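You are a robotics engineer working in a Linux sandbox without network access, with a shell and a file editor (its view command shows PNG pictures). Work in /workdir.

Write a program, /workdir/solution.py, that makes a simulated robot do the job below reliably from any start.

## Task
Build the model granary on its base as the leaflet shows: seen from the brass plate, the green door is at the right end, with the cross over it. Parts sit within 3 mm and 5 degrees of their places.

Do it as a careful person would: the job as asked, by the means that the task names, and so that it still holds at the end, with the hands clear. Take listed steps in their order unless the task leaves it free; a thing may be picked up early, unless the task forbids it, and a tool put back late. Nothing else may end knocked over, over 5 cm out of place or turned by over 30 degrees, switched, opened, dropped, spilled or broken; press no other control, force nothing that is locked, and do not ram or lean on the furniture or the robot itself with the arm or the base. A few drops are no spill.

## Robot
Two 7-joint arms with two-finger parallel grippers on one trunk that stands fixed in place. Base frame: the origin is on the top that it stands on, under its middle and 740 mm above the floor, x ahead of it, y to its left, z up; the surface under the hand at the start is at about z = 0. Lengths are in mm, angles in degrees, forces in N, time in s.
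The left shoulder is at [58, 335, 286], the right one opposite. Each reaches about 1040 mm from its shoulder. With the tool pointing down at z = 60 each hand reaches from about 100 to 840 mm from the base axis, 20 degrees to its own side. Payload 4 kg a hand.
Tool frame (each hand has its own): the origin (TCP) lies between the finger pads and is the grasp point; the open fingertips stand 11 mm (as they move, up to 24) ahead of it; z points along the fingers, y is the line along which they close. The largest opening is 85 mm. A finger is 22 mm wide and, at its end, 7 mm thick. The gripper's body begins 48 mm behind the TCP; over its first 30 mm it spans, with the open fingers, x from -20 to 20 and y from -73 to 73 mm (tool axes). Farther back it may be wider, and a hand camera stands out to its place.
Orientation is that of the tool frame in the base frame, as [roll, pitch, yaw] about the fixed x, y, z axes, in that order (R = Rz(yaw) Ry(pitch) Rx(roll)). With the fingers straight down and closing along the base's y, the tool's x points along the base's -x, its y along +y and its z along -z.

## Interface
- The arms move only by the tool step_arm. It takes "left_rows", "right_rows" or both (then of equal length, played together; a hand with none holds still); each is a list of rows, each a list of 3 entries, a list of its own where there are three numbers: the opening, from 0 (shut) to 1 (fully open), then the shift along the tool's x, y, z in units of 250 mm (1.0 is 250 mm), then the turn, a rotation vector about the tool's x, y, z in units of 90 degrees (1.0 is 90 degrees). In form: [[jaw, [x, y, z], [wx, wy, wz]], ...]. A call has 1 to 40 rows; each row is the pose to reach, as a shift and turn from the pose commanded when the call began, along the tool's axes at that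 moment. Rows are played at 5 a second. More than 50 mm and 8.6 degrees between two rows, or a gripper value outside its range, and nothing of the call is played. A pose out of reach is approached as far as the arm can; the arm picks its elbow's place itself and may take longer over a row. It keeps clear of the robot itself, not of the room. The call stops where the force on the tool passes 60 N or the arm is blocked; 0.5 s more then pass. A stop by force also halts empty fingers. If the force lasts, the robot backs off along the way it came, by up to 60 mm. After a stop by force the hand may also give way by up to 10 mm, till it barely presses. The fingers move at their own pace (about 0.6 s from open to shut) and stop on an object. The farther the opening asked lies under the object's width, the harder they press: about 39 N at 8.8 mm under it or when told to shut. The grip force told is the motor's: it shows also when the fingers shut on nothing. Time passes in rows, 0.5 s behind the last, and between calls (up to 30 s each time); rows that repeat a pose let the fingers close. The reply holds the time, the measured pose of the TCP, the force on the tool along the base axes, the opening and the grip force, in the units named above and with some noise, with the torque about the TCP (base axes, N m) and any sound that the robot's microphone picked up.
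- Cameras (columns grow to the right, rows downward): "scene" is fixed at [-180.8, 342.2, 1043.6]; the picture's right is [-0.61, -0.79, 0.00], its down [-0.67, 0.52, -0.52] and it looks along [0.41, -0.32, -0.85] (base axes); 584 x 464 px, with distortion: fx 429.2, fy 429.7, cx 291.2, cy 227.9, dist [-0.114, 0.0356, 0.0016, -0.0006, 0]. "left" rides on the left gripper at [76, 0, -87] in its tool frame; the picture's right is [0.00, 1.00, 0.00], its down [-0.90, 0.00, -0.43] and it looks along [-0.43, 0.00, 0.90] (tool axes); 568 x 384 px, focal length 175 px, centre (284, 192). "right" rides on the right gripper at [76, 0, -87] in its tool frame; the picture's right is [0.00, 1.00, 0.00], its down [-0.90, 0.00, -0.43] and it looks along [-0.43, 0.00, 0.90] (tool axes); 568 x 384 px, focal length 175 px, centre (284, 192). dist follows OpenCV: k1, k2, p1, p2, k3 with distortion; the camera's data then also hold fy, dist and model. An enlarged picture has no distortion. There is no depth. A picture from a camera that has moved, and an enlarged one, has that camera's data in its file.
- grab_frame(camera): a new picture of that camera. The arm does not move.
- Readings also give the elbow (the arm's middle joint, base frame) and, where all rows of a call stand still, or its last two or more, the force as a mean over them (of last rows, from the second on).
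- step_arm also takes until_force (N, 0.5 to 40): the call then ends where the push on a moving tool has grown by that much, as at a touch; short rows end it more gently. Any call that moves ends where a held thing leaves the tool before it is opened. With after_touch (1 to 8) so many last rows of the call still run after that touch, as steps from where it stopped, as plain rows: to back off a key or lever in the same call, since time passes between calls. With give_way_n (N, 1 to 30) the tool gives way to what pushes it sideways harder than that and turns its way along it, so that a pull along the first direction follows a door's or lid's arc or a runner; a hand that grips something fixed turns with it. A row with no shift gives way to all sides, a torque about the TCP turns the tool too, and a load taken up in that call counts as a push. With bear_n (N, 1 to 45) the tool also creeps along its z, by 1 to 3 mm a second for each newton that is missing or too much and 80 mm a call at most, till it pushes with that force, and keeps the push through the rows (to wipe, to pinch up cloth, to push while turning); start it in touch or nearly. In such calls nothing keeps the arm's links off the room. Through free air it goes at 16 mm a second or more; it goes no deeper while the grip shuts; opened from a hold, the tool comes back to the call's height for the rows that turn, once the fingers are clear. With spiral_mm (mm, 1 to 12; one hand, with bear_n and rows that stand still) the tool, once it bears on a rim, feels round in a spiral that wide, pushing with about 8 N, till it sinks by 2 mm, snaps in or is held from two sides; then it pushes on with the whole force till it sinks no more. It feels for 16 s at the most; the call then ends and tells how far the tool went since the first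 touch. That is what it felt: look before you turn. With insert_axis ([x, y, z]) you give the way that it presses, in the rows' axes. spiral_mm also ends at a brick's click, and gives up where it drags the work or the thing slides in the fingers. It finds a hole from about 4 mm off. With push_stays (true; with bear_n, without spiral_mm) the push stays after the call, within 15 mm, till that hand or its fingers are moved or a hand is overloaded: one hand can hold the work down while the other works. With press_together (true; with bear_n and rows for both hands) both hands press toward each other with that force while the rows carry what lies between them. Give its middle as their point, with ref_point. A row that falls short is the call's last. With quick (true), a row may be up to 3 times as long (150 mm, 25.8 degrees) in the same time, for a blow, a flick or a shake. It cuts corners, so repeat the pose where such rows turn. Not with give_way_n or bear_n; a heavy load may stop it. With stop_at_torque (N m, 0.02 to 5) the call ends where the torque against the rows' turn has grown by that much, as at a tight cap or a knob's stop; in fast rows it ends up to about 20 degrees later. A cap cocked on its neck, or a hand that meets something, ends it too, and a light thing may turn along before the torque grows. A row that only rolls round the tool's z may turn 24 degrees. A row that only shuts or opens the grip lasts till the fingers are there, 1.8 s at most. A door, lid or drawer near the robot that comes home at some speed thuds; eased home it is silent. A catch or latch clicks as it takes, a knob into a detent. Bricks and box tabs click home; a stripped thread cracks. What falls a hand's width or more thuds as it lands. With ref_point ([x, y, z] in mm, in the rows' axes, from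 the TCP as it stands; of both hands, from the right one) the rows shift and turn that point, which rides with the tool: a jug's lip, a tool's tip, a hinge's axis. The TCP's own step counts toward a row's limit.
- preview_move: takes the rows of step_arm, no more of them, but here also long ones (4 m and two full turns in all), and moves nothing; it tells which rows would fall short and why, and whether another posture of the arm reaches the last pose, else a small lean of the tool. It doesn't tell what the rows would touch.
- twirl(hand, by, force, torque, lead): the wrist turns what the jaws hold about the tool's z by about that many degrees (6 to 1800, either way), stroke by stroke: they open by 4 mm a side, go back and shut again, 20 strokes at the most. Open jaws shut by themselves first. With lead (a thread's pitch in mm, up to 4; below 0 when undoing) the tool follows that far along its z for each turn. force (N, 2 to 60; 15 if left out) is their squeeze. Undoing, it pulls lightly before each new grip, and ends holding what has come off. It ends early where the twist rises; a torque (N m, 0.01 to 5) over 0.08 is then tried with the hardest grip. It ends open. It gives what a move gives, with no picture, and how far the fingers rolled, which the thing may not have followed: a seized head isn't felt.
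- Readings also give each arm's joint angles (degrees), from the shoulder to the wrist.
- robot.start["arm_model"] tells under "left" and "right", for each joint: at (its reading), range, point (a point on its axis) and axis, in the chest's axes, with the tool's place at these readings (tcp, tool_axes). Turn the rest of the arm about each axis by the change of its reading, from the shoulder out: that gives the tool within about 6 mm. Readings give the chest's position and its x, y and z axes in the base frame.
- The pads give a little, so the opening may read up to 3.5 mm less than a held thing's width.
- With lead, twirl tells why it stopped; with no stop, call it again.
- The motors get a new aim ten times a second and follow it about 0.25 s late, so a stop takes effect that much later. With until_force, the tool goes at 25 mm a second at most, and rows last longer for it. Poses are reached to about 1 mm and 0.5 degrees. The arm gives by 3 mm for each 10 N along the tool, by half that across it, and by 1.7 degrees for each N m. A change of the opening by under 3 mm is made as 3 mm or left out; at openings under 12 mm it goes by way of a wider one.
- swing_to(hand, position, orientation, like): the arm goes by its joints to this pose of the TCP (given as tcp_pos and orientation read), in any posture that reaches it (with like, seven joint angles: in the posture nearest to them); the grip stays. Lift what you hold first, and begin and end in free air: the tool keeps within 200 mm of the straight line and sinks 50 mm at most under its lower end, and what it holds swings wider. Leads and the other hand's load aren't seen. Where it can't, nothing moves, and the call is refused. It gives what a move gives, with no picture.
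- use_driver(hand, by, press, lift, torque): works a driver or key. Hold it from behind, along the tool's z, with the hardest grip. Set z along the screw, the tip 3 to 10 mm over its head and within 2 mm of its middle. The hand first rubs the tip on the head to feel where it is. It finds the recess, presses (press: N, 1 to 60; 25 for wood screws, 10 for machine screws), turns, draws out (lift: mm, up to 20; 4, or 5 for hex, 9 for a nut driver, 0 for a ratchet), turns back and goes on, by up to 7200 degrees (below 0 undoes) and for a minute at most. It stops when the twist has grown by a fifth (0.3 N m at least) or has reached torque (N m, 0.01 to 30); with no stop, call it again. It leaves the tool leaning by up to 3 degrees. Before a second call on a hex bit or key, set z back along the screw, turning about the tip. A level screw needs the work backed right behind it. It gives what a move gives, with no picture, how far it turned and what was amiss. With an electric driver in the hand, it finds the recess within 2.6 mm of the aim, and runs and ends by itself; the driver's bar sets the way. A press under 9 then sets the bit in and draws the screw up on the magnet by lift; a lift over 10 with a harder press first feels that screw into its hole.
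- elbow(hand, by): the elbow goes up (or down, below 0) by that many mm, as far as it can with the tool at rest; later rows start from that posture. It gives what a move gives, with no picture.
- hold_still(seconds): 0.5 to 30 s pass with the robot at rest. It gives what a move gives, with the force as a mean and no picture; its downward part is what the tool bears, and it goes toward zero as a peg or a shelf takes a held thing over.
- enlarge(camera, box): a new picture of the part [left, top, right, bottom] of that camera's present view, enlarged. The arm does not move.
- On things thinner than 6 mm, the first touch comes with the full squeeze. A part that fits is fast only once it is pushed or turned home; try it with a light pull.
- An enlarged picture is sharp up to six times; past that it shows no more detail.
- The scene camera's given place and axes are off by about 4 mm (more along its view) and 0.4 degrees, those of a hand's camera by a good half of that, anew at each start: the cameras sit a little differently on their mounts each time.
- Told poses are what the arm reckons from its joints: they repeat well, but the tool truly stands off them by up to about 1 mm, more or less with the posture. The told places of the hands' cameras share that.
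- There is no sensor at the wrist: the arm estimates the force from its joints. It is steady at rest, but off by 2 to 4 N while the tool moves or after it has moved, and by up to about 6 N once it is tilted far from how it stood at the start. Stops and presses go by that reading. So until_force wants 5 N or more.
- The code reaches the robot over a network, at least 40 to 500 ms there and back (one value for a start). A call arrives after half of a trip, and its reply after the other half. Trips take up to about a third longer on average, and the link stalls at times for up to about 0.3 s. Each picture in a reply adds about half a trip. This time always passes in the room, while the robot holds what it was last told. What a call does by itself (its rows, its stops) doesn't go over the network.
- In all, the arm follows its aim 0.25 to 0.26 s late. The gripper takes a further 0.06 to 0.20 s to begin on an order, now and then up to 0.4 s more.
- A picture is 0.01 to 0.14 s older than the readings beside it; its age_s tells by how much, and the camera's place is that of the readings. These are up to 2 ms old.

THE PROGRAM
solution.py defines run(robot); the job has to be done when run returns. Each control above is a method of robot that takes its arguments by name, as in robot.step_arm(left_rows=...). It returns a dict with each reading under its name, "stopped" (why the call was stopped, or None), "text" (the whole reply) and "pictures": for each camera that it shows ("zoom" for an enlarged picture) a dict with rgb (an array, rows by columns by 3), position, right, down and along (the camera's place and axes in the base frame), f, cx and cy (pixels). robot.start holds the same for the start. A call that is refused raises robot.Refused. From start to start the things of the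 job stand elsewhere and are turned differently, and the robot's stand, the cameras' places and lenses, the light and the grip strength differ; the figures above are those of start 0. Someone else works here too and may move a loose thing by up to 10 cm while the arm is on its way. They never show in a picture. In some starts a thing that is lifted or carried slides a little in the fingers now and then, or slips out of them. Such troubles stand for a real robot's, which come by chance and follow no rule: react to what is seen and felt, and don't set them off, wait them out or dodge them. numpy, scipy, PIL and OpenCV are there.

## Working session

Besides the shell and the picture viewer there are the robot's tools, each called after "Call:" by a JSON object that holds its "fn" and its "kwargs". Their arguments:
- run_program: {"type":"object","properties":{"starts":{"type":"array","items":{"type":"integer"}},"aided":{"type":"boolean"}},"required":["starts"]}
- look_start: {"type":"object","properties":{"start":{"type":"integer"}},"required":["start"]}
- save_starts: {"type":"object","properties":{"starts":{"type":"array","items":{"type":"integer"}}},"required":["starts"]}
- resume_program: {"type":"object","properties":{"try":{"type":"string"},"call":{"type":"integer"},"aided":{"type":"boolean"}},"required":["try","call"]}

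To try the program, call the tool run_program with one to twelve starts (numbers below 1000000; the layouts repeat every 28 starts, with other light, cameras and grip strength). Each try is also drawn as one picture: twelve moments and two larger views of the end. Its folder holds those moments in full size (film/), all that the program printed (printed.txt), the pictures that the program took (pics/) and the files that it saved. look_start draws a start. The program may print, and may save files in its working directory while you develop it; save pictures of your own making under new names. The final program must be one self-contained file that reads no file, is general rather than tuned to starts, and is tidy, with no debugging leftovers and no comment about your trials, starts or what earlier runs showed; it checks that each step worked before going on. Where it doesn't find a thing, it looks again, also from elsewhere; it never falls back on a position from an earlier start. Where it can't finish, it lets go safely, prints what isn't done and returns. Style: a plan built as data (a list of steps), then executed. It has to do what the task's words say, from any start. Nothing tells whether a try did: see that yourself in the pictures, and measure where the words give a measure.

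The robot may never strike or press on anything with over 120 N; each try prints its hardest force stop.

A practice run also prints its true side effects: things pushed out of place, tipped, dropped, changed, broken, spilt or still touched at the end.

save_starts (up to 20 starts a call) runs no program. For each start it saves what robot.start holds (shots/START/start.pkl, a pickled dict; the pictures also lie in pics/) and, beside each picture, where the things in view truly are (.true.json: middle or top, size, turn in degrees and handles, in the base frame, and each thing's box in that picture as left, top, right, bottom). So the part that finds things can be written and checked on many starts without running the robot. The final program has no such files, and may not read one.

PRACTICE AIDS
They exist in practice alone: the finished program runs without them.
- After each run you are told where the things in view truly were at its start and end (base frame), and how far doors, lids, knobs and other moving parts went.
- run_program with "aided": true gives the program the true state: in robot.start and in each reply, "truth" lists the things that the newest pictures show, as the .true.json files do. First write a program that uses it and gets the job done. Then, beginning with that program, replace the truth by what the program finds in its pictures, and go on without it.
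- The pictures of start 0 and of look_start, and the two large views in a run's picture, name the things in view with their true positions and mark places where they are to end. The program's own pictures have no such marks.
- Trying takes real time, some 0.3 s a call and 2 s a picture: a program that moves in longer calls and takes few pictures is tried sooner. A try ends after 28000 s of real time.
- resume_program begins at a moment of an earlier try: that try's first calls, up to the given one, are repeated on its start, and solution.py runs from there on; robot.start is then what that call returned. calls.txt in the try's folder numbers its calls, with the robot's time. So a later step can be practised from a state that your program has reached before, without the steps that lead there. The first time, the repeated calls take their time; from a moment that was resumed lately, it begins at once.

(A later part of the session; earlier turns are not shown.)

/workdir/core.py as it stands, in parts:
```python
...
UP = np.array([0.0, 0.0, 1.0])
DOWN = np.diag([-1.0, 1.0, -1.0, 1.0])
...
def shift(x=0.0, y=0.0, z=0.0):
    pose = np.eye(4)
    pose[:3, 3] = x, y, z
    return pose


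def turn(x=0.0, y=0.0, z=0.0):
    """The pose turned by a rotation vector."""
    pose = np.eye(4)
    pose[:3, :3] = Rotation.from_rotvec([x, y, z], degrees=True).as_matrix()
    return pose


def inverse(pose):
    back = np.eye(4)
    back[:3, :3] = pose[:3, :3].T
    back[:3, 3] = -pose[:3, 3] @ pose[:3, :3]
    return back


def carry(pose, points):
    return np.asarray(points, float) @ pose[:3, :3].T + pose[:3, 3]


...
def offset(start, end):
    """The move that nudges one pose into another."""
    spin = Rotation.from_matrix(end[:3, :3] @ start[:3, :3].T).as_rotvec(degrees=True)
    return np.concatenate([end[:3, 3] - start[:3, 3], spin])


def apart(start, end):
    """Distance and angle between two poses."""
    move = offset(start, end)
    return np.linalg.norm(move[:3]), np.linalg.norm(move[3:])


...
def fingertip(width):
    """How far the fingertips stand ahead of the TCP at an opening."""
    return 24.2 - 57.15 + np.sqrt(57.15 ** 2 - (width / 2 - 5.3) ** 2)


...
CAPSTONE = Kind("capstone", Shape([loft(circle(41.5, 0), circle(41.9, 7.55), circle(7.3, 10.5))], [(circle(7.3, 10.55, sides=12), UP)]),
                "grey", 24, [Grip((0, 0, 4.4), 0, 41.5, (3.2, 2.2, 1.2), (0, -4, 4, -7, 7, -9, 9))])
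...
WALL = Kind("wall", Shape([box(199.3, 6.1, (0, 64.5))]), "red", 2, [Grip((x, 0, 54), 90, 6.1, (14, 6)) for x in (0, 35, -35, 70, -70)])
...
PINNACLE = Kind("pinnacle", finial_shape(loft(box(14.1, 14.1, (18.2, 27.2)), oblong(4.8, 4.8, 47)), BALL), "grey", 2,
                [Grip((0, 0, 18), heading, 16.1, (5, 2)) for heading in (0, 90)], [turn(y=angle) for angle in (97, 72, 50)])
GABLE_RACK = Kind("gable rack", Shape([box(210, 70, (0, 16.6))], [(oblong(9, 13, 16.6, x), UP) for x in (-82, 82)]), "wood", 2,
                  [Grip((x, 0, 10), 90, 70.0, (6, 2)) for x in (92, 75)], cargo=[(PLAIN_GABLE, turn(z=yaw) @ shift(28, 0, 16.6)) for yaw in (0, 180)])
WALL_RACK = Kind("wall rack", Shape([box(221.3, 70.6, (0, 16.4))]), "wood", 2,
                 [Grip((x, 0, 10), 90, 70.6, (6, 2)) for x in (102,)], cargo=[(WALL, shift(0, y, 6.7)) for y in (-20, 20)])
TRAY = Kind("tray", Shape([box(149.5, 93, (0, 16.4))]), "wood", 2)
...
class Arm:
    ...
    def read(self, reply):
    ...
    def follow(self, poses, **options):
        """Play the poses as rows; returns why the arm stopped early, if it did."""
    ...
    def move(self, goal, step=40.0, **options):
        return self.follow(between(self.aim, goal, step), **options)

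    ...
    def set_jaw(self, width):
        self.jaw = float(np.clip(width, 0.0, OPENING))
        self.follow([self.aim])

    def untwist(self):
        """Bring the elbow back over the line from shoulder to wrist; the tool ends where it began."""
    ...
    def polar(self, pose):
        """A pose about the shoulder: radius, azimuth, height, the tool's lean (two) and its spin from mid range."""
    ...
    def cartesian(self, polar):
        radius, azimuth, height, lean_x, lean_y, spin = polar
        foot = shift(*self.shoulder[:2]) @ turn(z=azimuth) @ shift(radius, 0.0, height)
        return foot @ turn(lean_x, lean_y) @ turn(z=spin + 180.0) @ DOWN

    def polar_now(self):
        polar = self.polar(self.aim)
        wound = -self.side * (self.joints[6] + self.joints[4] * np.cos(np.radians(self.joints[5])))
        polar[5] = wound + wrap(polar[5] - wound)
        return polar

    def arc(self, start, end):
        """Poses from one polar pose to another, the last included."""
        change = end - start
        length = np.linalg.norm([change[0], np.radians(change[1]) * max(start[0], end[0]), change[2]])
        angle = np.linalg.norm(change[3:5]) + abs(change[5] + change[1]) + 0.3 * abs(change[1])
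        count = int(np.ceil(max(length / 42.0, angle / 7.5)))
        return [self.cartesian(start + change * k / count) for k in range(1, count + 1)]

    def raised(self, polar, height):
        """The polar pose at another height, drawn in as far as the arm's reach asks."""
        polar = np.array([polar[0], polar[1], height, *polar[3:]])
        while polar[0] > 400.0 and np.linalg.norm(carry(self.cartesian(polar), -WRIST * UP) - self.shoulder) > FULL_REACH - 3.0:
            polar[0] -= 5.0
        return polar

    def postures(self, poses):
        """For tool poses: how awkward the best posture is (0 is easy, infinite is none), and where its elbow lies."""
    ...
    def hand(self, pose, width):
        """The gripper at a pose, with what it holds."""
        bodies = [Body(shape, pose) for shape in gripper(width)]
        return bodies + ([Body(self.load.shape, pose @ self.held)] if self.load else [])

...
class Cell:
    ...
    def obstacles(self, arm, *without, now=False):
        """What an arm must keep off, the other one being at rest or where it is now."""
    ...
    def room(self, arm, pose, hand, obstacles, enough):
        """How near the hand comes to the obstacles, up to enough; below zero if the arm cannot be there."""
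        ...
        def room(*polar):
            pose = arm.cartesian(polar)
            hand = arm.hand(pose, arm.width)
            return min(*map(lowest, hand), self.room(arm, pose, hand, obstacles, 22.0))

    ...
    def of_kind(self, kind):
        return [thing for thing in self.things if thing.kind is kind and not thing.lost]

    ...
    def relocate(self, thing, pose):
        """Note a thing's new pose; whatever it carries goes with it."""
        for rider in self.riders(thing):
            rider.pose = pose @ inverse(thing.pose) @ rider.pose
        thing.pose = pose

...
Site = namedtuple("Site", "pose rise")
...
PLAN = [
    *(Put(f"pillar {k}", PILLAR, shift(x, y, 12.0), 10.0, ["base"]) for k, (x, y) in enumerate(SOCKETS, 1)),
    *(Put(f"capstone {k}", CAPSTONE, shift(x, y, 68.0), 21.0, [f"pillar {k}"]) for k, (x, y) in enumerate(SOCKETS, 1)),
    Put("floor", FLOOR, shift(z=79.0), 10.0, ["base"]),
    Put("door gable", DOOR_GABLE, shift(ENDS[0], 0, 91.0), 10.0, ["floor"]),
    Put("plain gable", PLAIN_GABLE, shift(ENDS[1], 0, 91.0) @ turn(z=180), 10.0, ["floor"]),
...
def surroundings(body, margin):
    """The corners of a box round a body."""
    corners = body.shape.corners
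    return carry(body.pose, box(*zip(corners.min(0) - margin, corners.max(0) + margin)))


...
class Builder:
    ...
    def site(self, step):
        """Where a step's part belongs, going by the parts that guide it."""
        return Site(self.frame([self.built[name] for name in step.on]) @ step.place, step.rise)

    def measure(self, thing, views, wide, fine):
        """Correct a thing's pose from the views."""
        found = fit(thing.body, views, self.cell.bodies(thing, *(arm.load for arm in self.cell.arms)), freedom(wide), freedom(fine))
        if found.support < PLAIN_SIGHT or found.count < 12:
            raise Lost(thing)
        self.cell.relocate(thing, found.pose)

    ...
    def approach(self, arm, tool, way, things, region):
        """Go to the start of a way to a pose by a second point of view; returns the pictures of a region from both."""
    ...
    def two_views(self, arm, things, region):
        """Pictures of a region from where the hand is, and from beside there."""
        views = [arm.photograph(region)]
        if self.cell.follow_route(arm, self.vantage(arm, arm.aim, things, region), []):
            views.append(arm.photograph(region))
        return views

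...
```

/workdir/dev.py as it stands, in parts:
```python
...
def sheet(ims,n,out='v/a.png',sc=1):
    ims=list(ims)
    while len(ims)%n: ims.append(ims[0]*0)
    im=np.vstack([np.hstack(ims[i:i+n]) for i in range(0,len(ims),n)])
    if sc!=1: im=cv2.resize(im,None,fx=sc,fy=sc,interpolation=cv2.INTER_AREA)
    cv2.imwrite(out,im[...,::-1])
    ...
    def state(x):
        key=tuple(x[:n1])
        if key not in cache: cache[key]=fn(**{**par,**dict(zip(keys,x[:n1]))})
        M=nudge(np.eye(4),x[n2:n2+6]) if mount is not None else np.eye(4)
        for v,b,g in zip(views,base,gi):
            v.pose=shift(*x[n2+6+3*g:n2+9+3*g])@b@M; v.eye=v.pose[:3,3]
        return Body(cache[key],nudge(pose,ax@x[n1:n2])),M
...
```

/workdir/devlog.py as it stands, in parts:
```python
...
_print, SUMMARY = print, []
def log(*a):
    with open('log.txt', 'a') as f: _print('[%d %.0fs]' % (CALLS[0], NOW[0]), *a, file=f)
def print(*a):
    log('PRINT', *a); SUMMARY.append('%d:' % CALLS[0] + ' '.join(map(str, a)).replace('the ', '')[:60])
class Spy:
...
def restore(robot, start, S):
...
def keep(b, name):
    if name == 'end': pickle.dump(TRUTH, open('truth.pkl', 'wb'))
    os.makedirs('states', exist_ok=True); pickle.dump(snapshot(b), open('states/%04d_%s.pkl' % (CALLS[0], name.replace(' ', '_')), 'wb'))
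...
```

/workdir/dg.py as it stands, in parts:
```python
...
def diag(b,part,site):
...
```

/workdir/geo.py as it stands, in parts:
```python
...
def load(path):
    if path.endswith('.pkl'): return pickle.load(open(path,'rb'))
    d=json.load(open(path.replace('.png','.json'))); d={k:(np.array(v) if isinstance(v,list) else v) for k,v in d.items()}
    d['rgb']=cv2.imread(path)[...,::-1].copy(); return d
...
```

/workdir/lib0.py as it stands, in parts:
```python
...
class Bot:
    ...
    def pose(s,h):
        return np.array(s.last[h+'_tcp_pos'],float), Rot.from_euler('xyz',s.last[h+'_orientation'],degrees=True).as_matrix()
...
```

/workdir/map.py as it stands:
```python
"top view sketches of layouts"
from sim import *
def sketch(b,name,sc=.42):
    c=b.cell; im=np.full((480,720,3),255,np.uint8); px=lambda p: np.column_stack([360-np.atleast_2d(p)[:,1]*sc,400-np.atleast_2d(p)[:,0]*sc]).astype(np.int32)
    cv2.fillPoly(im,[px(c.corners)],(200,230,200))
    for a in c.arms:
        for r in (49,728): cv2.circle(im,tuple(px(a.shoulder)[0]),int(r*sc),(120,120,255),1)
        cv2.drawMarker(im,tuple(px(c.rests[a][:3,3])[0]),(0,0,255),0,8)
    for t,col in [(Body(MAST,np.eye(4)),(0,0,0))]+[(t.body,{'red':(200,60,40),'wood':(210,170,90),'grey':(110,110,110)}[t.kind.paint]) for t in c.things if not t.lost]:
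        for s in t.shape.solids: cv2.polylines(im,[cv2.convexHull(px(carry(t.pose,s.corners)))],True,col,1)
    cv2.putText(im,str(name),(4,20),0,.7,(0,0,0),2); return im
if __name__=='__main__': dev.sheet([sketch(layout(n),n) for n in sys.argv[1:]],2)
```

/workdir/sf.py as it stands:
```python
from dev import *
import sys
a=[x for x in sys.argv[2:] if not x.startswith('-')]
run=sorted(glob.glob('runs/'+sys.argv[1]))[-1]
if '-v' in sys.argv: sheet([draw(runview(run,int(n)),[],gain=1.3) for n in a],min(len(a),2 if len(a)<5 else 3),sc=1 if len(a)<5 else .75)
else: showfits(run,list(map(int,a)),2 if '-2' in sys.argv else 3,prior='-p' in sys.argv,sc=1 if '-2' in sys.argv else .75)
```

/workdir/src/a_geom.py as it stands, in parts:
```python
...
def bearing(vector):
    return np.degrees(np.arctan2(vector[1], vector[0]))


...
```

View /workdir/v/a.png

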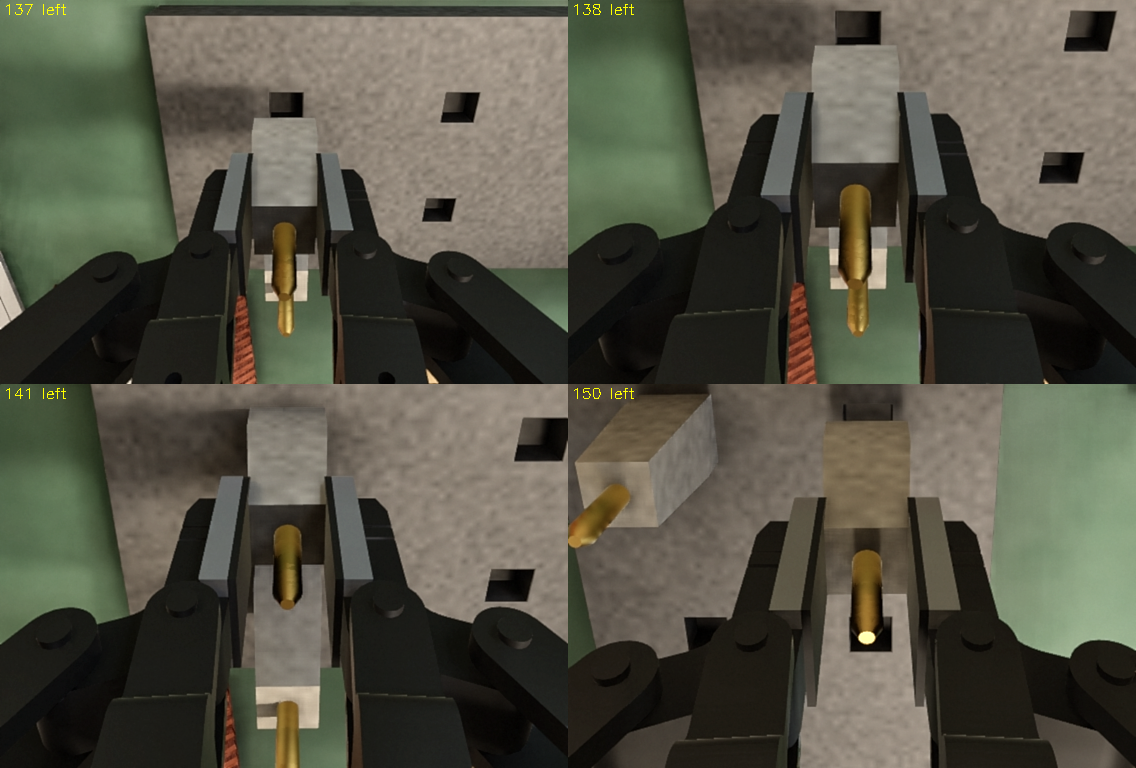

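```bash
cd /workdir && export OMP_NUM_THREADS=1; python sf.py 019_start21 626 658 652 672 -v; ls runs/019_start21/views | sed -n '/061[0-9]/,/0680/p' | tr '\n' ' '; awk '{n=substr($1,2)+0} n>=605&&n<=628' runs/019_start21/log.txt | sed 's/  */ /g' | cut -c1-140 | grep -v measure_load
```

```text
0614.pkl 0617.pkl 0618.pkl 0621.pkl 0625.pkl 0628.pkl 0634.pkl 0637.pkl 0643.pkl 0649.pkl 0652.pkl 0653.pkl 0656.pkl 0658.pkl 0662.pkl 0665.pkl 0666.pkl 0670.pkl 0672.pkl 0680.pkl [605 704s] descend short 0.0 err [-0.41 0. 0.35 0.11 0.09 -0.21] F [-0.7 -2.5 0.9]
[606 705s] jaw -3.9 -> 6.0 36N F [-0.7 -2.5 1.3]
[617 719s] fit#160 measure door gable moved [-0.11 0.4 -0.32 -0. 0. -0.19] su 0.60 n 140
[617 719s] fit#161 measure plain gable moved [-0.42 0.39 0.92 -0. -0. 0.08] su 0.67 n 283
[619 721s] home_in err [ 0.16 0.01 0.14 -0.15 -0.19 -0.27]
[620 724s] descend short 0.0 err [ 0.06 0.11 0.24 -0.15 -0.19 -0.27] F [ 0.2 -1.3 -0.2]
[622 730s] descend short 0.0 err [ 0.38 0.23 0.47 0.06 -0.27 -0.04] F [-1.1 -1.6 -0.2]
[628 734s] fit#168 measure wall moved [-0.42 0.34 0.23 -0.12 -0.07 0.06] su 0.83 n 202
[628 734s] placed front wall off [ 0.26 0.65 0.39 -0.06 -0.33 0.02] in base [ 0.4 -36.93 91.9 ]
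[628 734s] STEP back wall
[628 734s] pick wall [ 517.85 -307.11 6.7 ] right cost 0.1 tilt 0 width 6.1 exit [0. 0. 1.] to [221.71 70.97 91.19]Traceback (most recent call last):
  File "/workdir/sf.py", line 5, in <module>
    if '-v' in sys.argv: sheet([draw(runview(run,int(n)),[],gain=1.3) for n in a],min(len(a),2 if len(a)<5 else 3),sc=1 if len(a)<5 else .75)
                                     ~~~~~~~^^^^^^^^^^^^
  File "/workdir/dev.py", line 109, in runview
    d=pickle.load(open(f'{run}/views/{n:04d}.pkl','rb')); d['rgb']=cv2.imdecode(d['jpg'],-1); v=toview(d,d['mount']); v.tint=d['tint']; v.name=f"{n} {d['hand']}"
                  ~~~~^^^^^^^^^^^^^^^^^^^^^^^^^^^^^^^^^
FileNotFoundError: [Errno 2] No such file or directory: 'runs/019_start21/views/0626.pkl'
```

View /workdir/v/a.png

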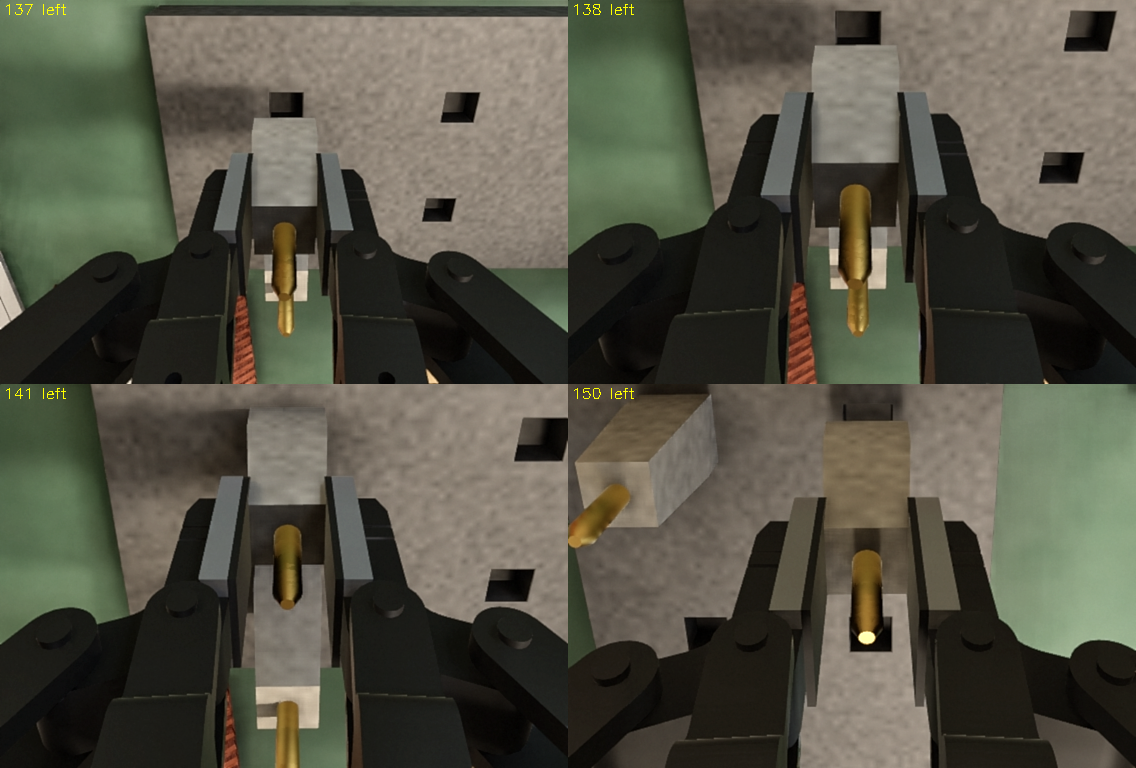

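```bash
cd /workdir && export OMP_NUM_THREADS=1; python sf.py 019_start21 618 643 653 656 658 665 -v && echo ok
```

```text
ok
```

View /workdir/v/a.png

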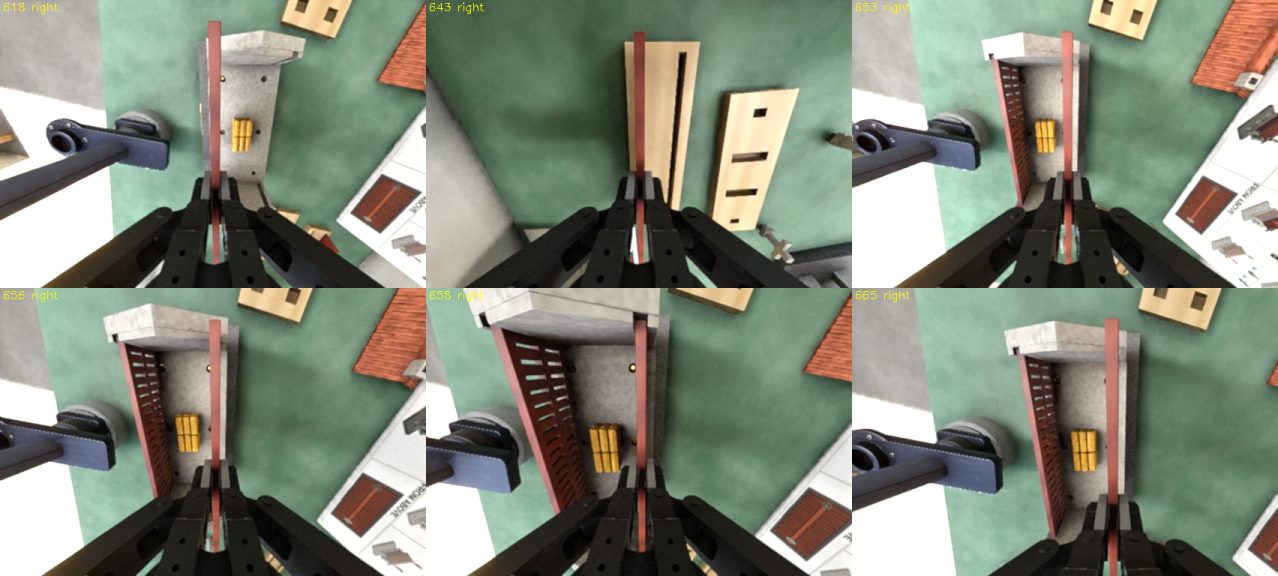

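```bash
cd /workdir && cat > lg.sh <<'EOF'
#!/bin/sh
# lg.sh RUN from to
awk -v a=$2 -v b=$3 '{n=substr($1,2)+0} n>=a&&n<=b' runs/$1/log.txt | grep -v untwist | grep -v -- '-> \[' | sed 's/  */ /g; s/the force on the tool changed by.*/touch/' | cut -c1-150
EOF
chmod +x lg.sh; ./lg.sh 019_start7 640 648 | grep -v measure_load; ./lg.sh 019_start7 815 826; echo; ./lg.sh 019_start13 100 160 | grep -v 'home_in' | head -24;  ./lg.sh 019_start23 145 160 | grep -v home_in
```

```text
[640 849s] step_arm STOP stopped in row 24 (left hand): touch
[640 849s] descend short 5.5 err [-0.81 0.29 5.45 0. 0.07 0.1 ] F [-0.9 0.9 0.2]
[647 855s] fit#192 measure wall moved [ 0.28 0.8 -0.77 -0.07 -0.09 -0.17] su 0.75 n 224
[647 855s] PRINT front wall: the wall sits askew
[647 855s] STEP front wall
[647 855s] pick wall [164.57 212.25 95.22] left cost 0.2 tilt 10 width 6.1 exit [0. 0. 1.] to [165.16 211.13 91.26]
[817 1075s] home_in err [-0.21 -0.34 -0.05 -0.12 -0.24 0.12]
[818 1078s] step_arm STOP stopped in row 9 (left hand): touch
[818 1078s] descend short 6.5 err [ 0.19 0.36 6.45 0.11 -0.08 0.12] F [-0.3 1. 2.1]
[819 1078s] fit#249 measure_load cross moved [ 0.25 -0.14 -0.51 0.03 0.11 0.07] su 0.69 n 100
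[819 1078s] fit#250 measure_load cross moved [ 0.15 -0.28 -0.07 0.4 0.12 0.07] su 0.71 n 101
[819 1078s] fit#251 measure_load cross moved [ 0.11 -0.75 -0.07 -1.03 0.37 0.07] su 0.69 n 98
[825 1084s] fit#252 measure cross moved [ 0.25 -1.98 -0.42 0.09 0.05 -0.49] su 0.33 n 280
[825 1084s] PRINT cross: the cross is not where it was

[104 209s] descend short 0.0 err [-0.17 0.21 0.18 0.07 -0.07 -0.06] F [-1.3 0.4 0.2]
[105 211s] jaw 10.8 -> 20.4 27N F [-1.4 0.4 0.2]
[108 214s] fit#1 measure_load pillar moved [-0.44 -0.05 -0.71 0.29 -0.33 0.03] su 0.68 n 133
[108 214s] fit#2 measure_load pillar moved [-0.73 0.39 -1.42 0.28 -0.5 -0.14] su 0.73 n 132
[108 214s] fit#3 measure_load pillar moved [-0.73 0.4 -1.42 0.28 -0.5 -0.14] su 0.73 n 132
[114 222s] fit#4 measure base moved [ 0.91 -0.45 -0.54 0. 0. 0.03] su 0.71 n 258
[115 222s] fit#5 measure_load pillar moved [-0.29 -0.14 -0.28 0.07 -0. 0.02] su 0.79 n 133
[115 222s] fit#6 measure_load pillar moved [-0.48 -0.2 -0.78 0.15 -0.27 -0.01] su 0.81 n 133
[115 222s] fit#7 measure_load pillar moved [-0.49 -0.21 -0.78 0.14 -0.27 -0.01] su 0.81 n 133
[117 228s] descend short 0.0 err [ 0.24 -0.27 0.51 0.35 -0.02 -0.03] F [-0.2 0.2 -0.4]
[123 236s] fit#8 measure pillar moved [-0.44 0.13 0.69 -0.51 0.46 -0.21] su 0.73 n 222
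[123 236s] placed pillar 1 off [-0.19 0.2 0.9 -0.17 0.44 -0.25] in base [-78.24 -29.23 12.9 ]
[123 236s] STEP pillar 2
[123 236s] pick pillar [ 452.48 -125.67 0. ] right cost 0.0 tilt 0 width 20.8 exit [0. 0. 1.] to [334.76 -36.25 11.46]
[136 260s] fit#9 measure pillar moved [ 1.43 -0.09 -0.58 0. 0. 0.64] su 0.66 n 222
[138 266s] descend short 0.0 err [-0.11 0.16 -0.39 0. 0. 0.01] F [0.4 1.4 1.3]
[139 267s] jaw 10.8 -> 20.7 29N F [0.7 1.3 1.6]
[142 270s] fit#10 measure_load pillar moved [ 0.6 0.1 -0.45 0.21 0.75 0.03] su 0.66 n 129
[142 270s] fit#11 measure_load pillar moved [ 0.41 0.57 -1.28 -0.15 1.17 0.07] su 0.71 n 128
[142 270s] fit#12 measure_load pillar moved [ 0.41 0.57 -1.28 -0.15 1.17 0.06] su 0.71 n 128
[149 282s] step_arm STOP stopped in row 1 (right hand): the held thing left the tool; the commanded pose is now the measured one []
[149 282s] SLIP pillar at [334.3 -80.09 58.81] width 10.5
[149 282s] PRINT pillar 2: the pillar slipped out of the fingers
[151 286s] search pillar [334.3 -80.09 58.81]
[149 194s] fit#18 measure pillar moved [-0.52 0.16 0.29 0.16 0.5 0.28] su 0.58 n 255
[155 200s] descend short 0.0 err [-0.09 -0.56 -0.29 0.22 0.05 -0.04] F [0.1 0.5 1.4]
[156 202s] jaw 10.4 -> 20.3 38N F [0.2 0.8 1.6]
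[159 204s] fit#19 measure_load pillar moved [-0.25 0.29 -0.28 -0.04 -0.02 -0.03] su 0.36 n 152
[159 204s] fit#20 measure_load pillar moved [-0.36 -0.01 -0.71 0.12 -0.8 -0.36] su 0.40 n 150
[159 204s] fit#21 measure_load pillar moved [-0.31 0.02 -0.46 -0.07 -0.38 -0.27] su 0.39 n 150
[159 204s] PRINT pillar 3: the pillar does not sit in the fingers as it should
[159 204s] STEP pillar 3
```

```bash
cd /workdir && export OMP_NUM_THREADS=1 && cat > t35.py <<'EOF'
from dg import *
import map as M
ims=[]
for n in (23,20):
    b=state('019_start%d'%n); st=[s for s in PLAN if s.name=='pinnacle'][0]; p=b.cell.of_kind(PINNACLE)[0]
    for a in b.cell.arms: a.shunned=[]
    print(n,p.pose[:3,3],bearing(p.pose[:,0])); diag(b,p,Site(p.pose,0)); diag(b,p,b.site(st)); ims.append(M.sketch(b,n))
dev.sheet(ims,2)
EOF
python t35.py
```

```text
Traceback (most recent call last):
  File "/workdir/t35.py", line 5, in <module>
    b=state('019_start%d'%n); st=[s for s in PLAN if s.name=='pinnacle'][0]; p=b.cell.of_kind(PINNACLE)[0]
                                                                               ~~~~~~~~~~~~~~~~~~~~~~~~^^^
IndexError: list index out of range
```

View /workdir/v/a.png

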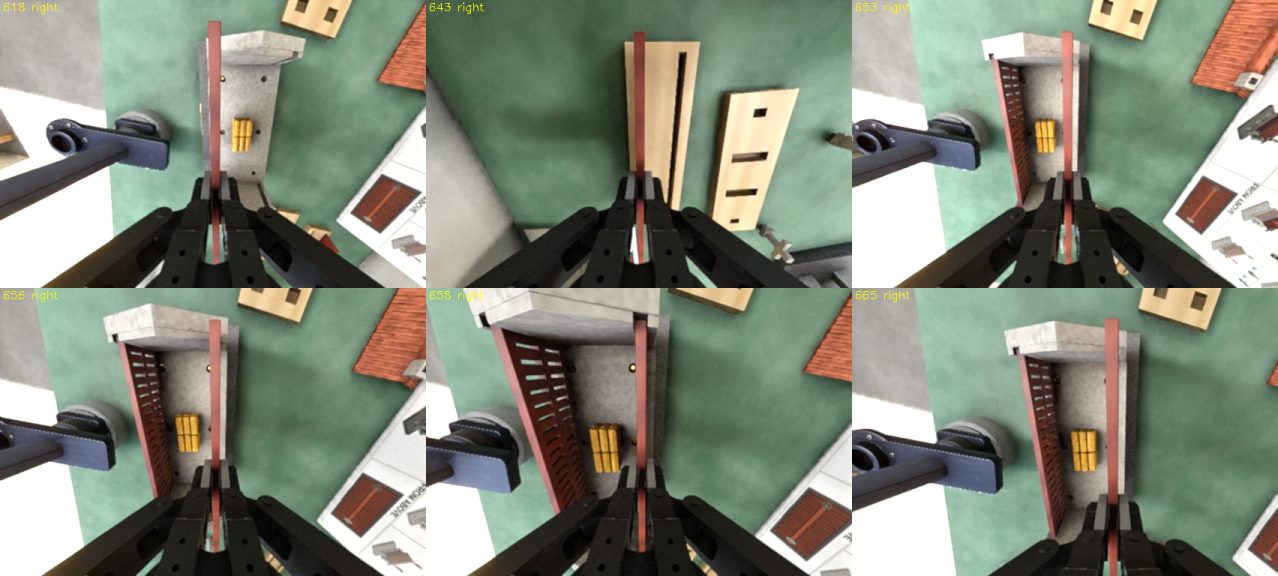

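```bash
cd /workdir && export OMP_NUM_THREADS=1 && grep missing runs/01[79]*/log.txt | grep -v 'missing \[\]' | cut -c1-100; sed -i 's/for n in (23,20)/for n in (20,)/' t35.py; rm v/a.png; python t35.py; ./lg.sh 019_start20 930 947
```

```text
runs/019_start23/log.txt:[75 75s] missing ['pinnacle'] [array([ 2.34,  1.16,  3.83, -0.07,  0.26,  0
20 [ 145.07 -250.46    0.  ] 33.95699131387444
   left of 1160 {'forearm': 251, 'roof0': 62, 'robot0': 24, 'low': 44, 'base0': 6, 'floor0': 1} 12 ['0.9+3.4+0.0/20', '0.4+3.5+1.0/20', '1.6+3.4+0.0/20', '1.1+3.5+0.5/20', '2.0+3.3+0.0/20']
   right of 1160 {'forearm': 118, 'low': 192, 'base0': 32, 'roof0': 58} 0 []
   left of 1160 {'forearm': 191, 'roof0': 83, 'posture1': 2, 'posture0.6': 4, 'low': 30} 90 ['0.7+0.8+0.1/0', '0.7+0.8+0.1/0', '1.1+0.8+0.1/0', '1.1+0.8+0.1/0', '1.1+0.8+0.1/0']
   right of 1160 {'forearm': 131, 'roof0': 156} 113 ['0.7+0.0+0.1/0', '0.7+0.0+0.1/0', '1.1+0.0+0.1/0', '1.1+0.0+0.1/0', '1.1+0.0+0.1/0']
[940 1152s] PRINT pinnacle: the left arm finds no way to [ 143. -247. 103.]
[940 1152s] STEP pinnacle
[940 1152s] pick pinnacle [ 145.07 -250.46 0. ] left cost 15.4 tilt 30 width 16.1 exit [0. 0. 1.] to [ 286.03 -140.27 197.68]
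[946 1162s] PRINT pinnacle: the left arm finds no way to [ 143. -247. 103.]
[946 1162s] STEP pinnacle
[946 1162s] pick pinnacle [ 145.07 -250.46 0. ] left cost 65.4 tilt 30 width 16.1 exit [0. 0. 1.] to [ 286.03 -140.27 197.68]
```

```bash
cd /workdir && cat e11.py | head -30; grep -l "workdir\|b64" e*.py devtail.py; cat mk.sh devtail.py | head -20; sed -n 1,12p e9.py | cut -c1-200
```

```text
def both(robot,cell,goals,preview=False):
    L=[between(a.aim,g,40.0) for a,g in zip(cell.arms,goals)]; n=max(map(len,L)); rows={}
    for a,l in zip(cell.arms,L): rows.update(a.rows(l+l[-1:]*(n-len(l))))
    if preview: return robot.preview_move(**rows)['text'][:200]
    r=robot.step_arm(**rows)
    for a in cell.arms: a.read(r); a.aim=a.pose
    return r['stopped'],[l[:200] for l in r['text'].split('\n') if not l.startswith(('left_','right_','chest','time'))]
def run(robot):
    c=Cell(robot); L,R=c.arms
    for a in c.arms:
        s=a.polar_now(); h=a.raised(s,335.); a.follow(a.arc(s,h)+a.arc(h,h*[1,1,1,0,0,0])); j=a.joints; a.untwist(); _print('untwist',j,a.joints,offset(a.aim,a.pose))
    for a in c.arms: c.follow_route(a,c.rests[a],[]); a.untwist()
    P=shift(430,0,330)
    for name,tl,tr,wl,wr in (('facing',turn(x=-90)@DOWN@turn(z=180),turn(x=90)@DOWN@turn(z=90),42,55),('perp',DOWN@turn(z=180),turn(x=90)@DOWN@turn(z=180),16,40),('vee',turn(x=-35)@DOWN@turn(z=90),turn(x=35)@DOWN@turn(z=-90),16,30)):
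        L.set_jaw(wl); R.set_jaw(wr)
        for a,t in ((L,tl),(R,tr)):
            ok=c.follow_route(a,P@t@shift(z=-110),[]); _print(name,a.name,ok,a.joints)
        for d in (80,60,45,35,28,22,16):
            G=[P@tl@shift(z=-d),P@tr@shift(z=-d)]
            B=[[Body(s,g) for s in (*gripper(w),CAMERA_CASE)] for g,w in zip(G,(wl,wr))]
            gap=clearance(np.vstack([carry(b.pose,b.shape.skin(3.0)) for b in B[0]]),B[1],200)
            if gap<5: break
            _print(' ',d,'gap %.0f'%gap,both(robot,c,G,True)); _print('    ',both(robot,c,G),[offset(g,a.pose)[:3] for g,a in zip(G,c.arms)],L.force)
        robot.grab_frame(camera='scene')
        both(robot,c,[P@tl@shift(z=-130),P@tr@shift(z=-130)])
        for a in c.arms: c.follow_route(a,c.rests[a],[]); a.untwist()
e9.py
ed.py
ev.py
#!/bin/bash
cat "$@" > solution.py
import pickle, time
def dump(name,view,arm,**kw):
    pickle.dump(dict(rgb=view.rgb,pose=view.pose,focus=view.focus,centre=view.centre,tool=arm.pose,width=arm.width,hand=arm.name,joints=arm.joints,**kw),open(name+'.pkl','wb'))
def arc(arm,a,b):
    n=int(max(1,np.ceil(np.linalg.norm([b[0]-a[0],np.radians(b[1]-a[1])*max(a[0],b[0]),b[2]-a[2]])/42),np.ceil((np.linalg.norm((b-a)[3:5])+abs(b[5]-a[5]+b[1]-a[1])+.3*abs(b[1]-a[1]))/7)))
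    return [arm.cartesian(a+(b-a)*k/n) for k in range(1,n+1)]
def travel(arm,goal,z=260):
    a=arm.polar_now(); b=arm.polar(goal); a1=a.copy(); b1=b.copy(); a1[2]=max(a[2],z); b1[2]=max(b[2],z)
    for q in (a1,b1):
        while not np.isfinite(arm.strain(arm.cartesian(q))) and q[0]>450: q[0]-=10
    path=arc(arm,a,a1)+arc(arm,a1,b1)+arc(arm,b1,b)
    if not arm.can_follow(path[::-3][::-1]): 
        try: why=arm.robot.preview_move(**arm.rows(path[::-3][::-1]))['text']
        except Exception as e: why=repr(e)
        print('cannot',goal[:3,3].round(),b.round(),why); return False
    r=arm.follow(path)
    if r: print('stopped',r)
    return not r
def run(robot):
    robot=Spy(robot); pickle.dump(robot.start,open('start.pkl','wb'))
    b=Builder(robot); b.prepare(); log('missing',[k.name for k in b.cell.missing],[offset(np.eye(4),a.mount) for a in b.cell.arms], os.path.exists('/workdir/NOTES.md'))
    for st in PLAN:
        keep(b,st.name); log('STEP',st.name)
        for k in range(2):
            try: b.attempt(st); break
            except Trouble as t: log('TROUBLE',t)
        else: break
    keep(b,'end')
```

```bash
cd /workdir && grep -h missing runs/015*/log.txt | rev | cut -c1-6 | rev; cat > e12.py <<'EOF'
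def from_layout(robot,n):
    S=pickle.loads(zlib.decompress(base64.b64decode(LAY[n]))); b=restore(robot,robot.start,S); c=b.cell
    for a in c.arms:
        a.read(robot.start); a.aim=a.pose; a.jaw=85.
        s=a.polar_now(); h=a.raised(s,335.); a.follow(a.arc(s,h)+a.arc(h,h*[1,1,1,0,0,0])); a.untwist()
    return b
def run(robot):
    robot=Spy(robot); b=from_layout(robot,0); c=b.cell; L,R=c.arms
    cap=min(c.of_kind(CAPSTONE),key=lambda t:np.linalg.norm(t.pose[:2,3]-[261,164]))
    tests=[(L,cap,(13,0,8.5),0,7,(-1,0,0)),(L,cap,(13,0,8.5),0,12,(0,-1,0)),(R,c.of_kind(TRAY)[0],(0,0,16.4),0,8,(-1,0,0)),(R,c.of_kind(TRAY)[0],(0,0,16.4),30,14,(1,0,0)),
           (R,c.of_kind(GABLE_RACK)[0],(95,15,16.6),0,10,(0,-1,0)),(R,c.of_kind(GABLE_RACK)[0],(95,15,16.6),0,18,(0,1,0)),(R,c.of_kind(WALL)[0],(80,0,64.5),0,14,(0,-1,0))]
    for arm,t,at,tilt,F,way in tests:
        try:
            arm.set_jaw(0.0); p=carry(t.pose,at); tool=arm.cartesian(np.r_[arm.polar(shift(*p)@DOWN)[:3],0,-tilt,0])@shift(z=-fingertip(0))
            T=t.carrier or t; reg=surroundings(T.body,30.); V=b.approach(arm,tool,(130 if T.kind.cargo else 50)*UP,[T],reg); b.measure(T,V,(5,5,0,0,0,4),(3,3,0,0,0,3)); before=T.pose
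            tool=shift(*carry(t.pose,at)-p)@tool; arm.move(shift(z=12)@tool,15.); arm.move(shift(z=-8)@tool,1.0,until_force=F); p0=arm.pose; f0=arm.force; fs=[]
            for k in range(4): arm.move(shift(*5*np.array(way,float))@arm.aim,2.5); fs.append(arm.force.round())
            p1=arm.pose; arm.move(shift(z=60)@arm.aim,12.)
            c.relocate(T,shift(*10*np.array(way,float))@T.pose); b.measure(T,b.two_views(arm,[T],reg),(14,14,0,0,0,12),(3,3,0,0,0,3))
            _print(t.kind.name,tilt,F,'dz %.1f'%(p0-tool)[2,3],'F',f0,*fs,'tool',offset(p0,p1)[:3],'point',carry(T.pose@inverse(before),p)-p,'thing',offset(before,T.pose)[[0,1,5]])
        except Trouble as e: _print(t.kind.name,e)
    keep(b,'end')
EOF
cat > emb.py <<'EOF'
import sys,pickle,zlib,base64
print('LAY =',{int(n):base64.b64encode(zlib.compress(pickle.dumps(pickle.load(open(f'/workdir/lay/{n}.pkl','rb'))['state']))) for n in sys.argv[1:]})
EOF
(cat core.py devlog.py; python emb.py 0; cat e12.py) > solution.py
```

```text
bash: rev: command not found
bash: rev: command not found
grep: runs/015*/log.txt: No such file or directory
```

Call:
{"fn": "run_program", "kwargs": {"starts": [0], "aided": true}}

```text
start 0: the program ran to its end; ended at 176 s after 147 calls; force stops 0; side effects: none; picture: runs/020_start0/film.png
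truly, at the start (base frame, mm): granary base middle [363.0, -229.0, 11.0], turned -79.0 degrees; granary pillar middle [488.0, 283.0, 39.0], turned 127.0 degrees; pillar capstone middle [379.0, -24.0, 6.0], turned -75.0 degrees; granary pillar middle [445.0, 216.0, 39.0], turned 11.0 degrees; pillar capstone middle [106.0, 88.0, 6.0], turned -123.0 degrees; granary pillar middle [159.0, -126.0, 39.0], turned 101.0 degrees; pillar capstone middle [261.0, 164.0, 6.0], turned -109.0 degrees; granary pillar middle [209.0, -108.0, 39.0], turned 5.0 degrees; pillar capstone middle [381.0, 266.0, 6.0], turned 114.0 degrees; granary pillar middle [370.0, 34.0, 39.0], turned 52.0 degrees; pillar capstone middle [346.0, 172.0, 6.0], turned 77.0 degrees; granary pillar middle [215.0, -262.0, 39.0], turned 179.0 degrees; pillar capstone middle [193.0, 309.0, 6.0], turned 24.0 degrees; granary floor middle [243.0, -530.0, 19.0], turned 25.0 degrees; door gable middle [478.0, -477.0, 59.0], turned 86.0 degrees; plain gable middle [474.0, -532.0, 59.0], turned -94.0 degrees
truly, at the end (base frame, mm): granary base middle [363.0, -229.0, 11.0], turned -79.0 degrees; granary pillar middle [488.0, 283.0, 39.0], turned 127.0 degrees; pillar capstone middle [379.0, -24.0, 6.0], turned -75.0 degrees; granary pillar middle [445.0, 216.0, 39.0], turned 11.0 degrees; pillar capstone middle [106.0, 88.0, 6.0], turned -123.0 degrees; granary pillar middle [159.0, -126.0, 39.0], turned 101.0 degrees; pillar capstone middle [259.0, 164.0, 6.0], turned -109.0 degrees; granary pillar middle [209.0, -108.0, 39.0], turned 5.0 degrees; pillar capstone middle [381.0, 266.0, 6.0], turned 114.0 degrees; granary pillar middle [370.0, 34.0, 39.0], turned 52.0 degrees; pillar capstone middle [346.0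, 172.0, 6.0], turned 77.0 degrees; granary pillar middle [215.0, -262.0, 39.0], turned 179.0 degrees; pillar capstone middle [193.0, 309.0, 6.0], turned 24.0 degrees; granary floor middle [243.0, -530.0, 19.0], turned 25.0 degrees; door gable middle [475.0, -525.0, 36.0], turned 86.0 degrees; plain gable middle [470.0, -586.0, 25.0], turned -93.0 degrees
capstone 0 7 dz 2.2 F [ 0.1 -0.1  0.3] [ 0.  0. -0.] [ 1.  1. -0.] [-0. -0. -0.] [-1.  1. -1.] tool [-20.4  -0.2   0.3] point [-1.82 -0.08 -0.  ] thing [-1.82 -0.11  0.15]
capstone 0 12 dz 2.3 F [-1.   0.4 -1. ] [-1. -0. -2.] [ 2. -0. -2.] [ 2.  2. -1.] [ 0. -1. -0.] tool [ -0.3 -19.    0. ] point [ 0.16 -0.31 -0.  ] thing [ 0.16 -0.32  0.03]
tray 0 8 dz 0.4 F [-0.3  0.4  0.2] [-0.  0.  1.] [-0.  1.  0.] [-0.  1.  1.] [-0.  1.  2.] tool [-20.5   0.3   0.1] point [ 0.5   0.14 -0.  ] thing [ 0.5   0.14 -0.04]
tray 30 14 dz 6.1 F [-1.1 -1.6  2.3] [-2. -2.  2.] [-3. -2.  1.] [-2. -1.  1.] [-1. -0.  1.] tool [20.7 -0.3  0.1] point [ 0.27  0.43 -0.  ] thing [ 0.27  0.43 -0.04]
gable rack 0 10 dz 0.1 F [-0.1  0.3  2.8] [0. 1. 1.] [-1.  2.  1.] [-1.  2.  1.] [-2.  2.  0.] tool [ -0.6 -20.8   0. ] point [ 0.04  0.23 -0.  ] thing [ 0.03  0.23 -0.  ]
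gable rack 0 18 dz 0.1 F [-2.   0.6  1.4] [-2. -1.  1.] [-2. -1. -1.] [-1. -1.  0.] [-1. -1.  0.] tool [-0.3 19.8 -0.3] point [ 8.8  -1.05 -0.  ] thing [10.71 -0.89  1.15]
wall 0 14 dz -0.4 F [-1.4  2.1 14.3] [-2.  6. 17.] [-2.  6. 17.] [-2.  8. 19.] [-2.  8. 19.] tool [  1.4 -18.    3.5] point [ 0.2  -0.62 -0.  ] thing [ 0.04 -0.61  0.11]
```

```bash
cd /workdir && python - <<'EOF'
s=open('e12.py').read()
s=s.replace("until_force=F); p0","until_force=6); arm.move(shift(z=-.3*F)@arm.aim,1.5); p0")
a=s.index("           (R,c.of_kind(GABLE_RACK)"); b=s.index("    for arm,t,at")
s=s[:a]+"(R,c.of_kind(TRAY)[0],(0,0,16.4),0,20,(0,1,0)),(L,cap,(13,0,8.5),30,12,(0,1,0))]\n"+s[b:]
open('e12.py','w').write(s)
EOF
(cat core.py devlog.py; python emb.py 0; cat e12.py) > solution.py
```

```text
(no output)
```

Call:
{"fn": "run_program", "kwargs": {"starts": [0], "aided": true}}

```text
start 0: the program ran to its end; ended at 150 s after 153 calls; force stops 0; side effects: none; picture: runs/021_start0/film.png
truly, at the start (base frame, mm): granary base middle [363.0, -229.0, 11.0], turned -79.0 degrees; granary pillar middle [488.0, 283.0, 39.0], turned 127.0 degrees; pillar capstone middle [379.0, -24.0, 6.0], turned -75.0 degrees; granary pillar middle [445.0, 216.0, 39.0], turned 11.0 degrees; pillar capstone middle [106.0, 88.0, 6.0], turned -123.0 degrees; granary pillar middle [159.0, -126.0, 39.0], turned 101.0 degrees; pillar capstone middle [261.0, 164.0, 6.0], turned -109.0 degrees; granary pillar middle [209.0, -108.0, 39.0], turned 5.0 degrees; pillar capstone middle [381.0, 266.0, 6.0], turned 114.0 degrees; granary pillar middle [370.0, 34.0, 39.0], turned 52.0 degrees; pillar capstone middle [346.0, 172.0, 6.0], turned 77.0 degrees; granary pillar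 middle [215.0, -262.0, 39.0], turned 179.0 degrees; pillar capstone middle [193.0, 309.0, 6.0], turned 24.0 degrees; granary floor middle [243.0, -530.0, 19.0], turned 25.0 degrees; door gable middle [478.0, -477.0, 59.0], turned 86.0 degrees; plain gable middle [474.0, -532.0, 59.0], turned -94.0 degrees
truly, at the end (base frame, mm): granary base middle [363.0, -229.0, 11.0], turned -79.0 degrees; granary pillar middle [488.0, 283.0, 39.0], turned 127.0 degrees; pillar capstone middle [379.0, -24.0, 6.0], turned -75.0 degrees; granary pillar middle [445.0, 216.0, 39.0], turned 11.0 degrees; pillar capstone middle [106.0, 88.0, 6.0], turned -123.0 degrees; granary pillar middle [159.0, -126.0, 39.0], turned 101.0 degrees; pillar capstone middle [244.0, 146.0, 6.0], turned -110.0 degrees; granary pillar middle [209.0, -108.0, 39.0], turned 5.0 degrees; pillar capstone middle [381.0, 266.0, 6.0], turned 114.0 degrees; granary pillar middle [370.0, 34.0, 39.0], turned 52.0 degrees; pillar capstone middle [346.0, 172.0, 6.0], turned 77.0 degrees; granary pillar middle [215.0, -262.0, 39.0], turned 179.0 degrees; pillar capstone middle [193.0, 309.0, 6.0], turned 24.0 degrees; granary floor middle [243.0, -530.0, 19.0], turned 25.0 degrees; door gable middle [478.0, -477.0, 59.0], turned 86.0 degrees; plain gable middle [474.0, -532.0, 59.0], turned -94.0 degrees
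capstone 0 7 dz 2.3 F [0.4 0.  5.8] [ 2. -0.  4.] [ 1. -1.  4.] [2. 0. 4.] [1. 0. 6.] tool [-19.9   0.6   0.2] point [-15.36  -0.21   0.  ] thing [-15.36  -0.22   0.04]
capstone 0 12 dz 2.1 F [-0.2 -0.7  7.9] [1. 5. 8.] [-1.  5. 11.] [-1.  6. 11.] [ 2.  6. 11.] tool [ -0.5 -17.7   0.1] point [ -0.85 -17.97   0.  ] thing [ -0.85 -17.94  -0.11]
tray 0 8 dz 0.4 F [-0.7  1.4  5.9] [2. 1. 5.] [4. 0. 6.] [4. 1. 6.] [4. 1. 5.] tool [-18.7  -0.1   0.1] point [ 0.18  0.29 -0.  ] thing [ 0.18  0.29 -0.06]
tray 30 14 dz 5.8 F [-2.5 -2.8 11.6] [-9. -3. 15.] [-9. -1. 11.] [-8. -2. 12.] [-9. -3. 12.] tool [15.7 -0.2  0.2] point [ 0.07 -0.13 -0.  ] thing [ 0.07 -0.13  0.  ]
tray 0 20 dz 0.5 F [-2.6 -3.3 17.2] [ -3. -10.  19.] [ -2. -11.  17.] [ -1. -10.  17.] [ -0. -10.  17.] tool [ 0.9 16.6 -0.2] point [ 0.47  0.3  -0.  ] thing [ 0.47  0.3  -0.  ]
capstone the left arm finds no way to [249. 154.  79.]
```

```bash
cd /workdir && python - <<'EOF'
s=open('e12.py').read()
s=s[:s.index("    cap=min(")]+'''    for kind,at,way in ((TRAY,(55,-46.5,0),(0,1,0)),(GABLE_RACK,(90,35,0),(0,-1,0)),(WALL_RACK,(110.6,0,0),(-1,0,0))):
        T=c.of_kind(kind)[0]; arm=R; arm.set_jaw(0.0); O=c.obstacles(arm); best=[]
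        for S in T.kind.symmetries:
          for sg in (1,-1):
            m=np.array([1,sg,1]); w=(T.pose@S)[:3,:3]@(m*way); p=carry(T.pose@S,m*at)-w*20+4*UP
            for yaw in (0,180):
                tool=shift(*p)@turn(z=bearing(w)+yaw)@DOWN@shift(z=-fingertip(0))
                if c.room(arm,tool,arm.hand(tool,0),O,6)>=6: best.append((arm.postures([tool])[0][0],len(best),tool,w))
        if not best: _print(kind.name,'no pose'); continue
        _,_,tool,w=min(best); reg=surroundings(T.body,30.); V=b.approach(arm,tool,130*UP,[T],reg); b.measure(T,V,(5,5,0,0,0,4),(3,3,0,0,0,3)); before=T.pose
        arm.move(tool,12.,until_force=8); r=arm.move(shift(*w*22)@tool,1.5,until_force=12); p1=arm.pose; f=arm.force; arm.move(tool,8.); arm.move(shift(z=130)@tool,15.)
        b.measure(T,b.two_views(arm,[T],reg),(14,14,0,0,0,12),(3,3,0,0,0,3)); _print(kind.name,str(r)[:40],f,'went',apart(tool,p1),offset(before,T.pose))
'''
open('e12.py','w').write(s)
EOF
(cat core.py devlog.py; python emb.py 0; cat e12.py) > solution.py
```

```text
(no output)
```

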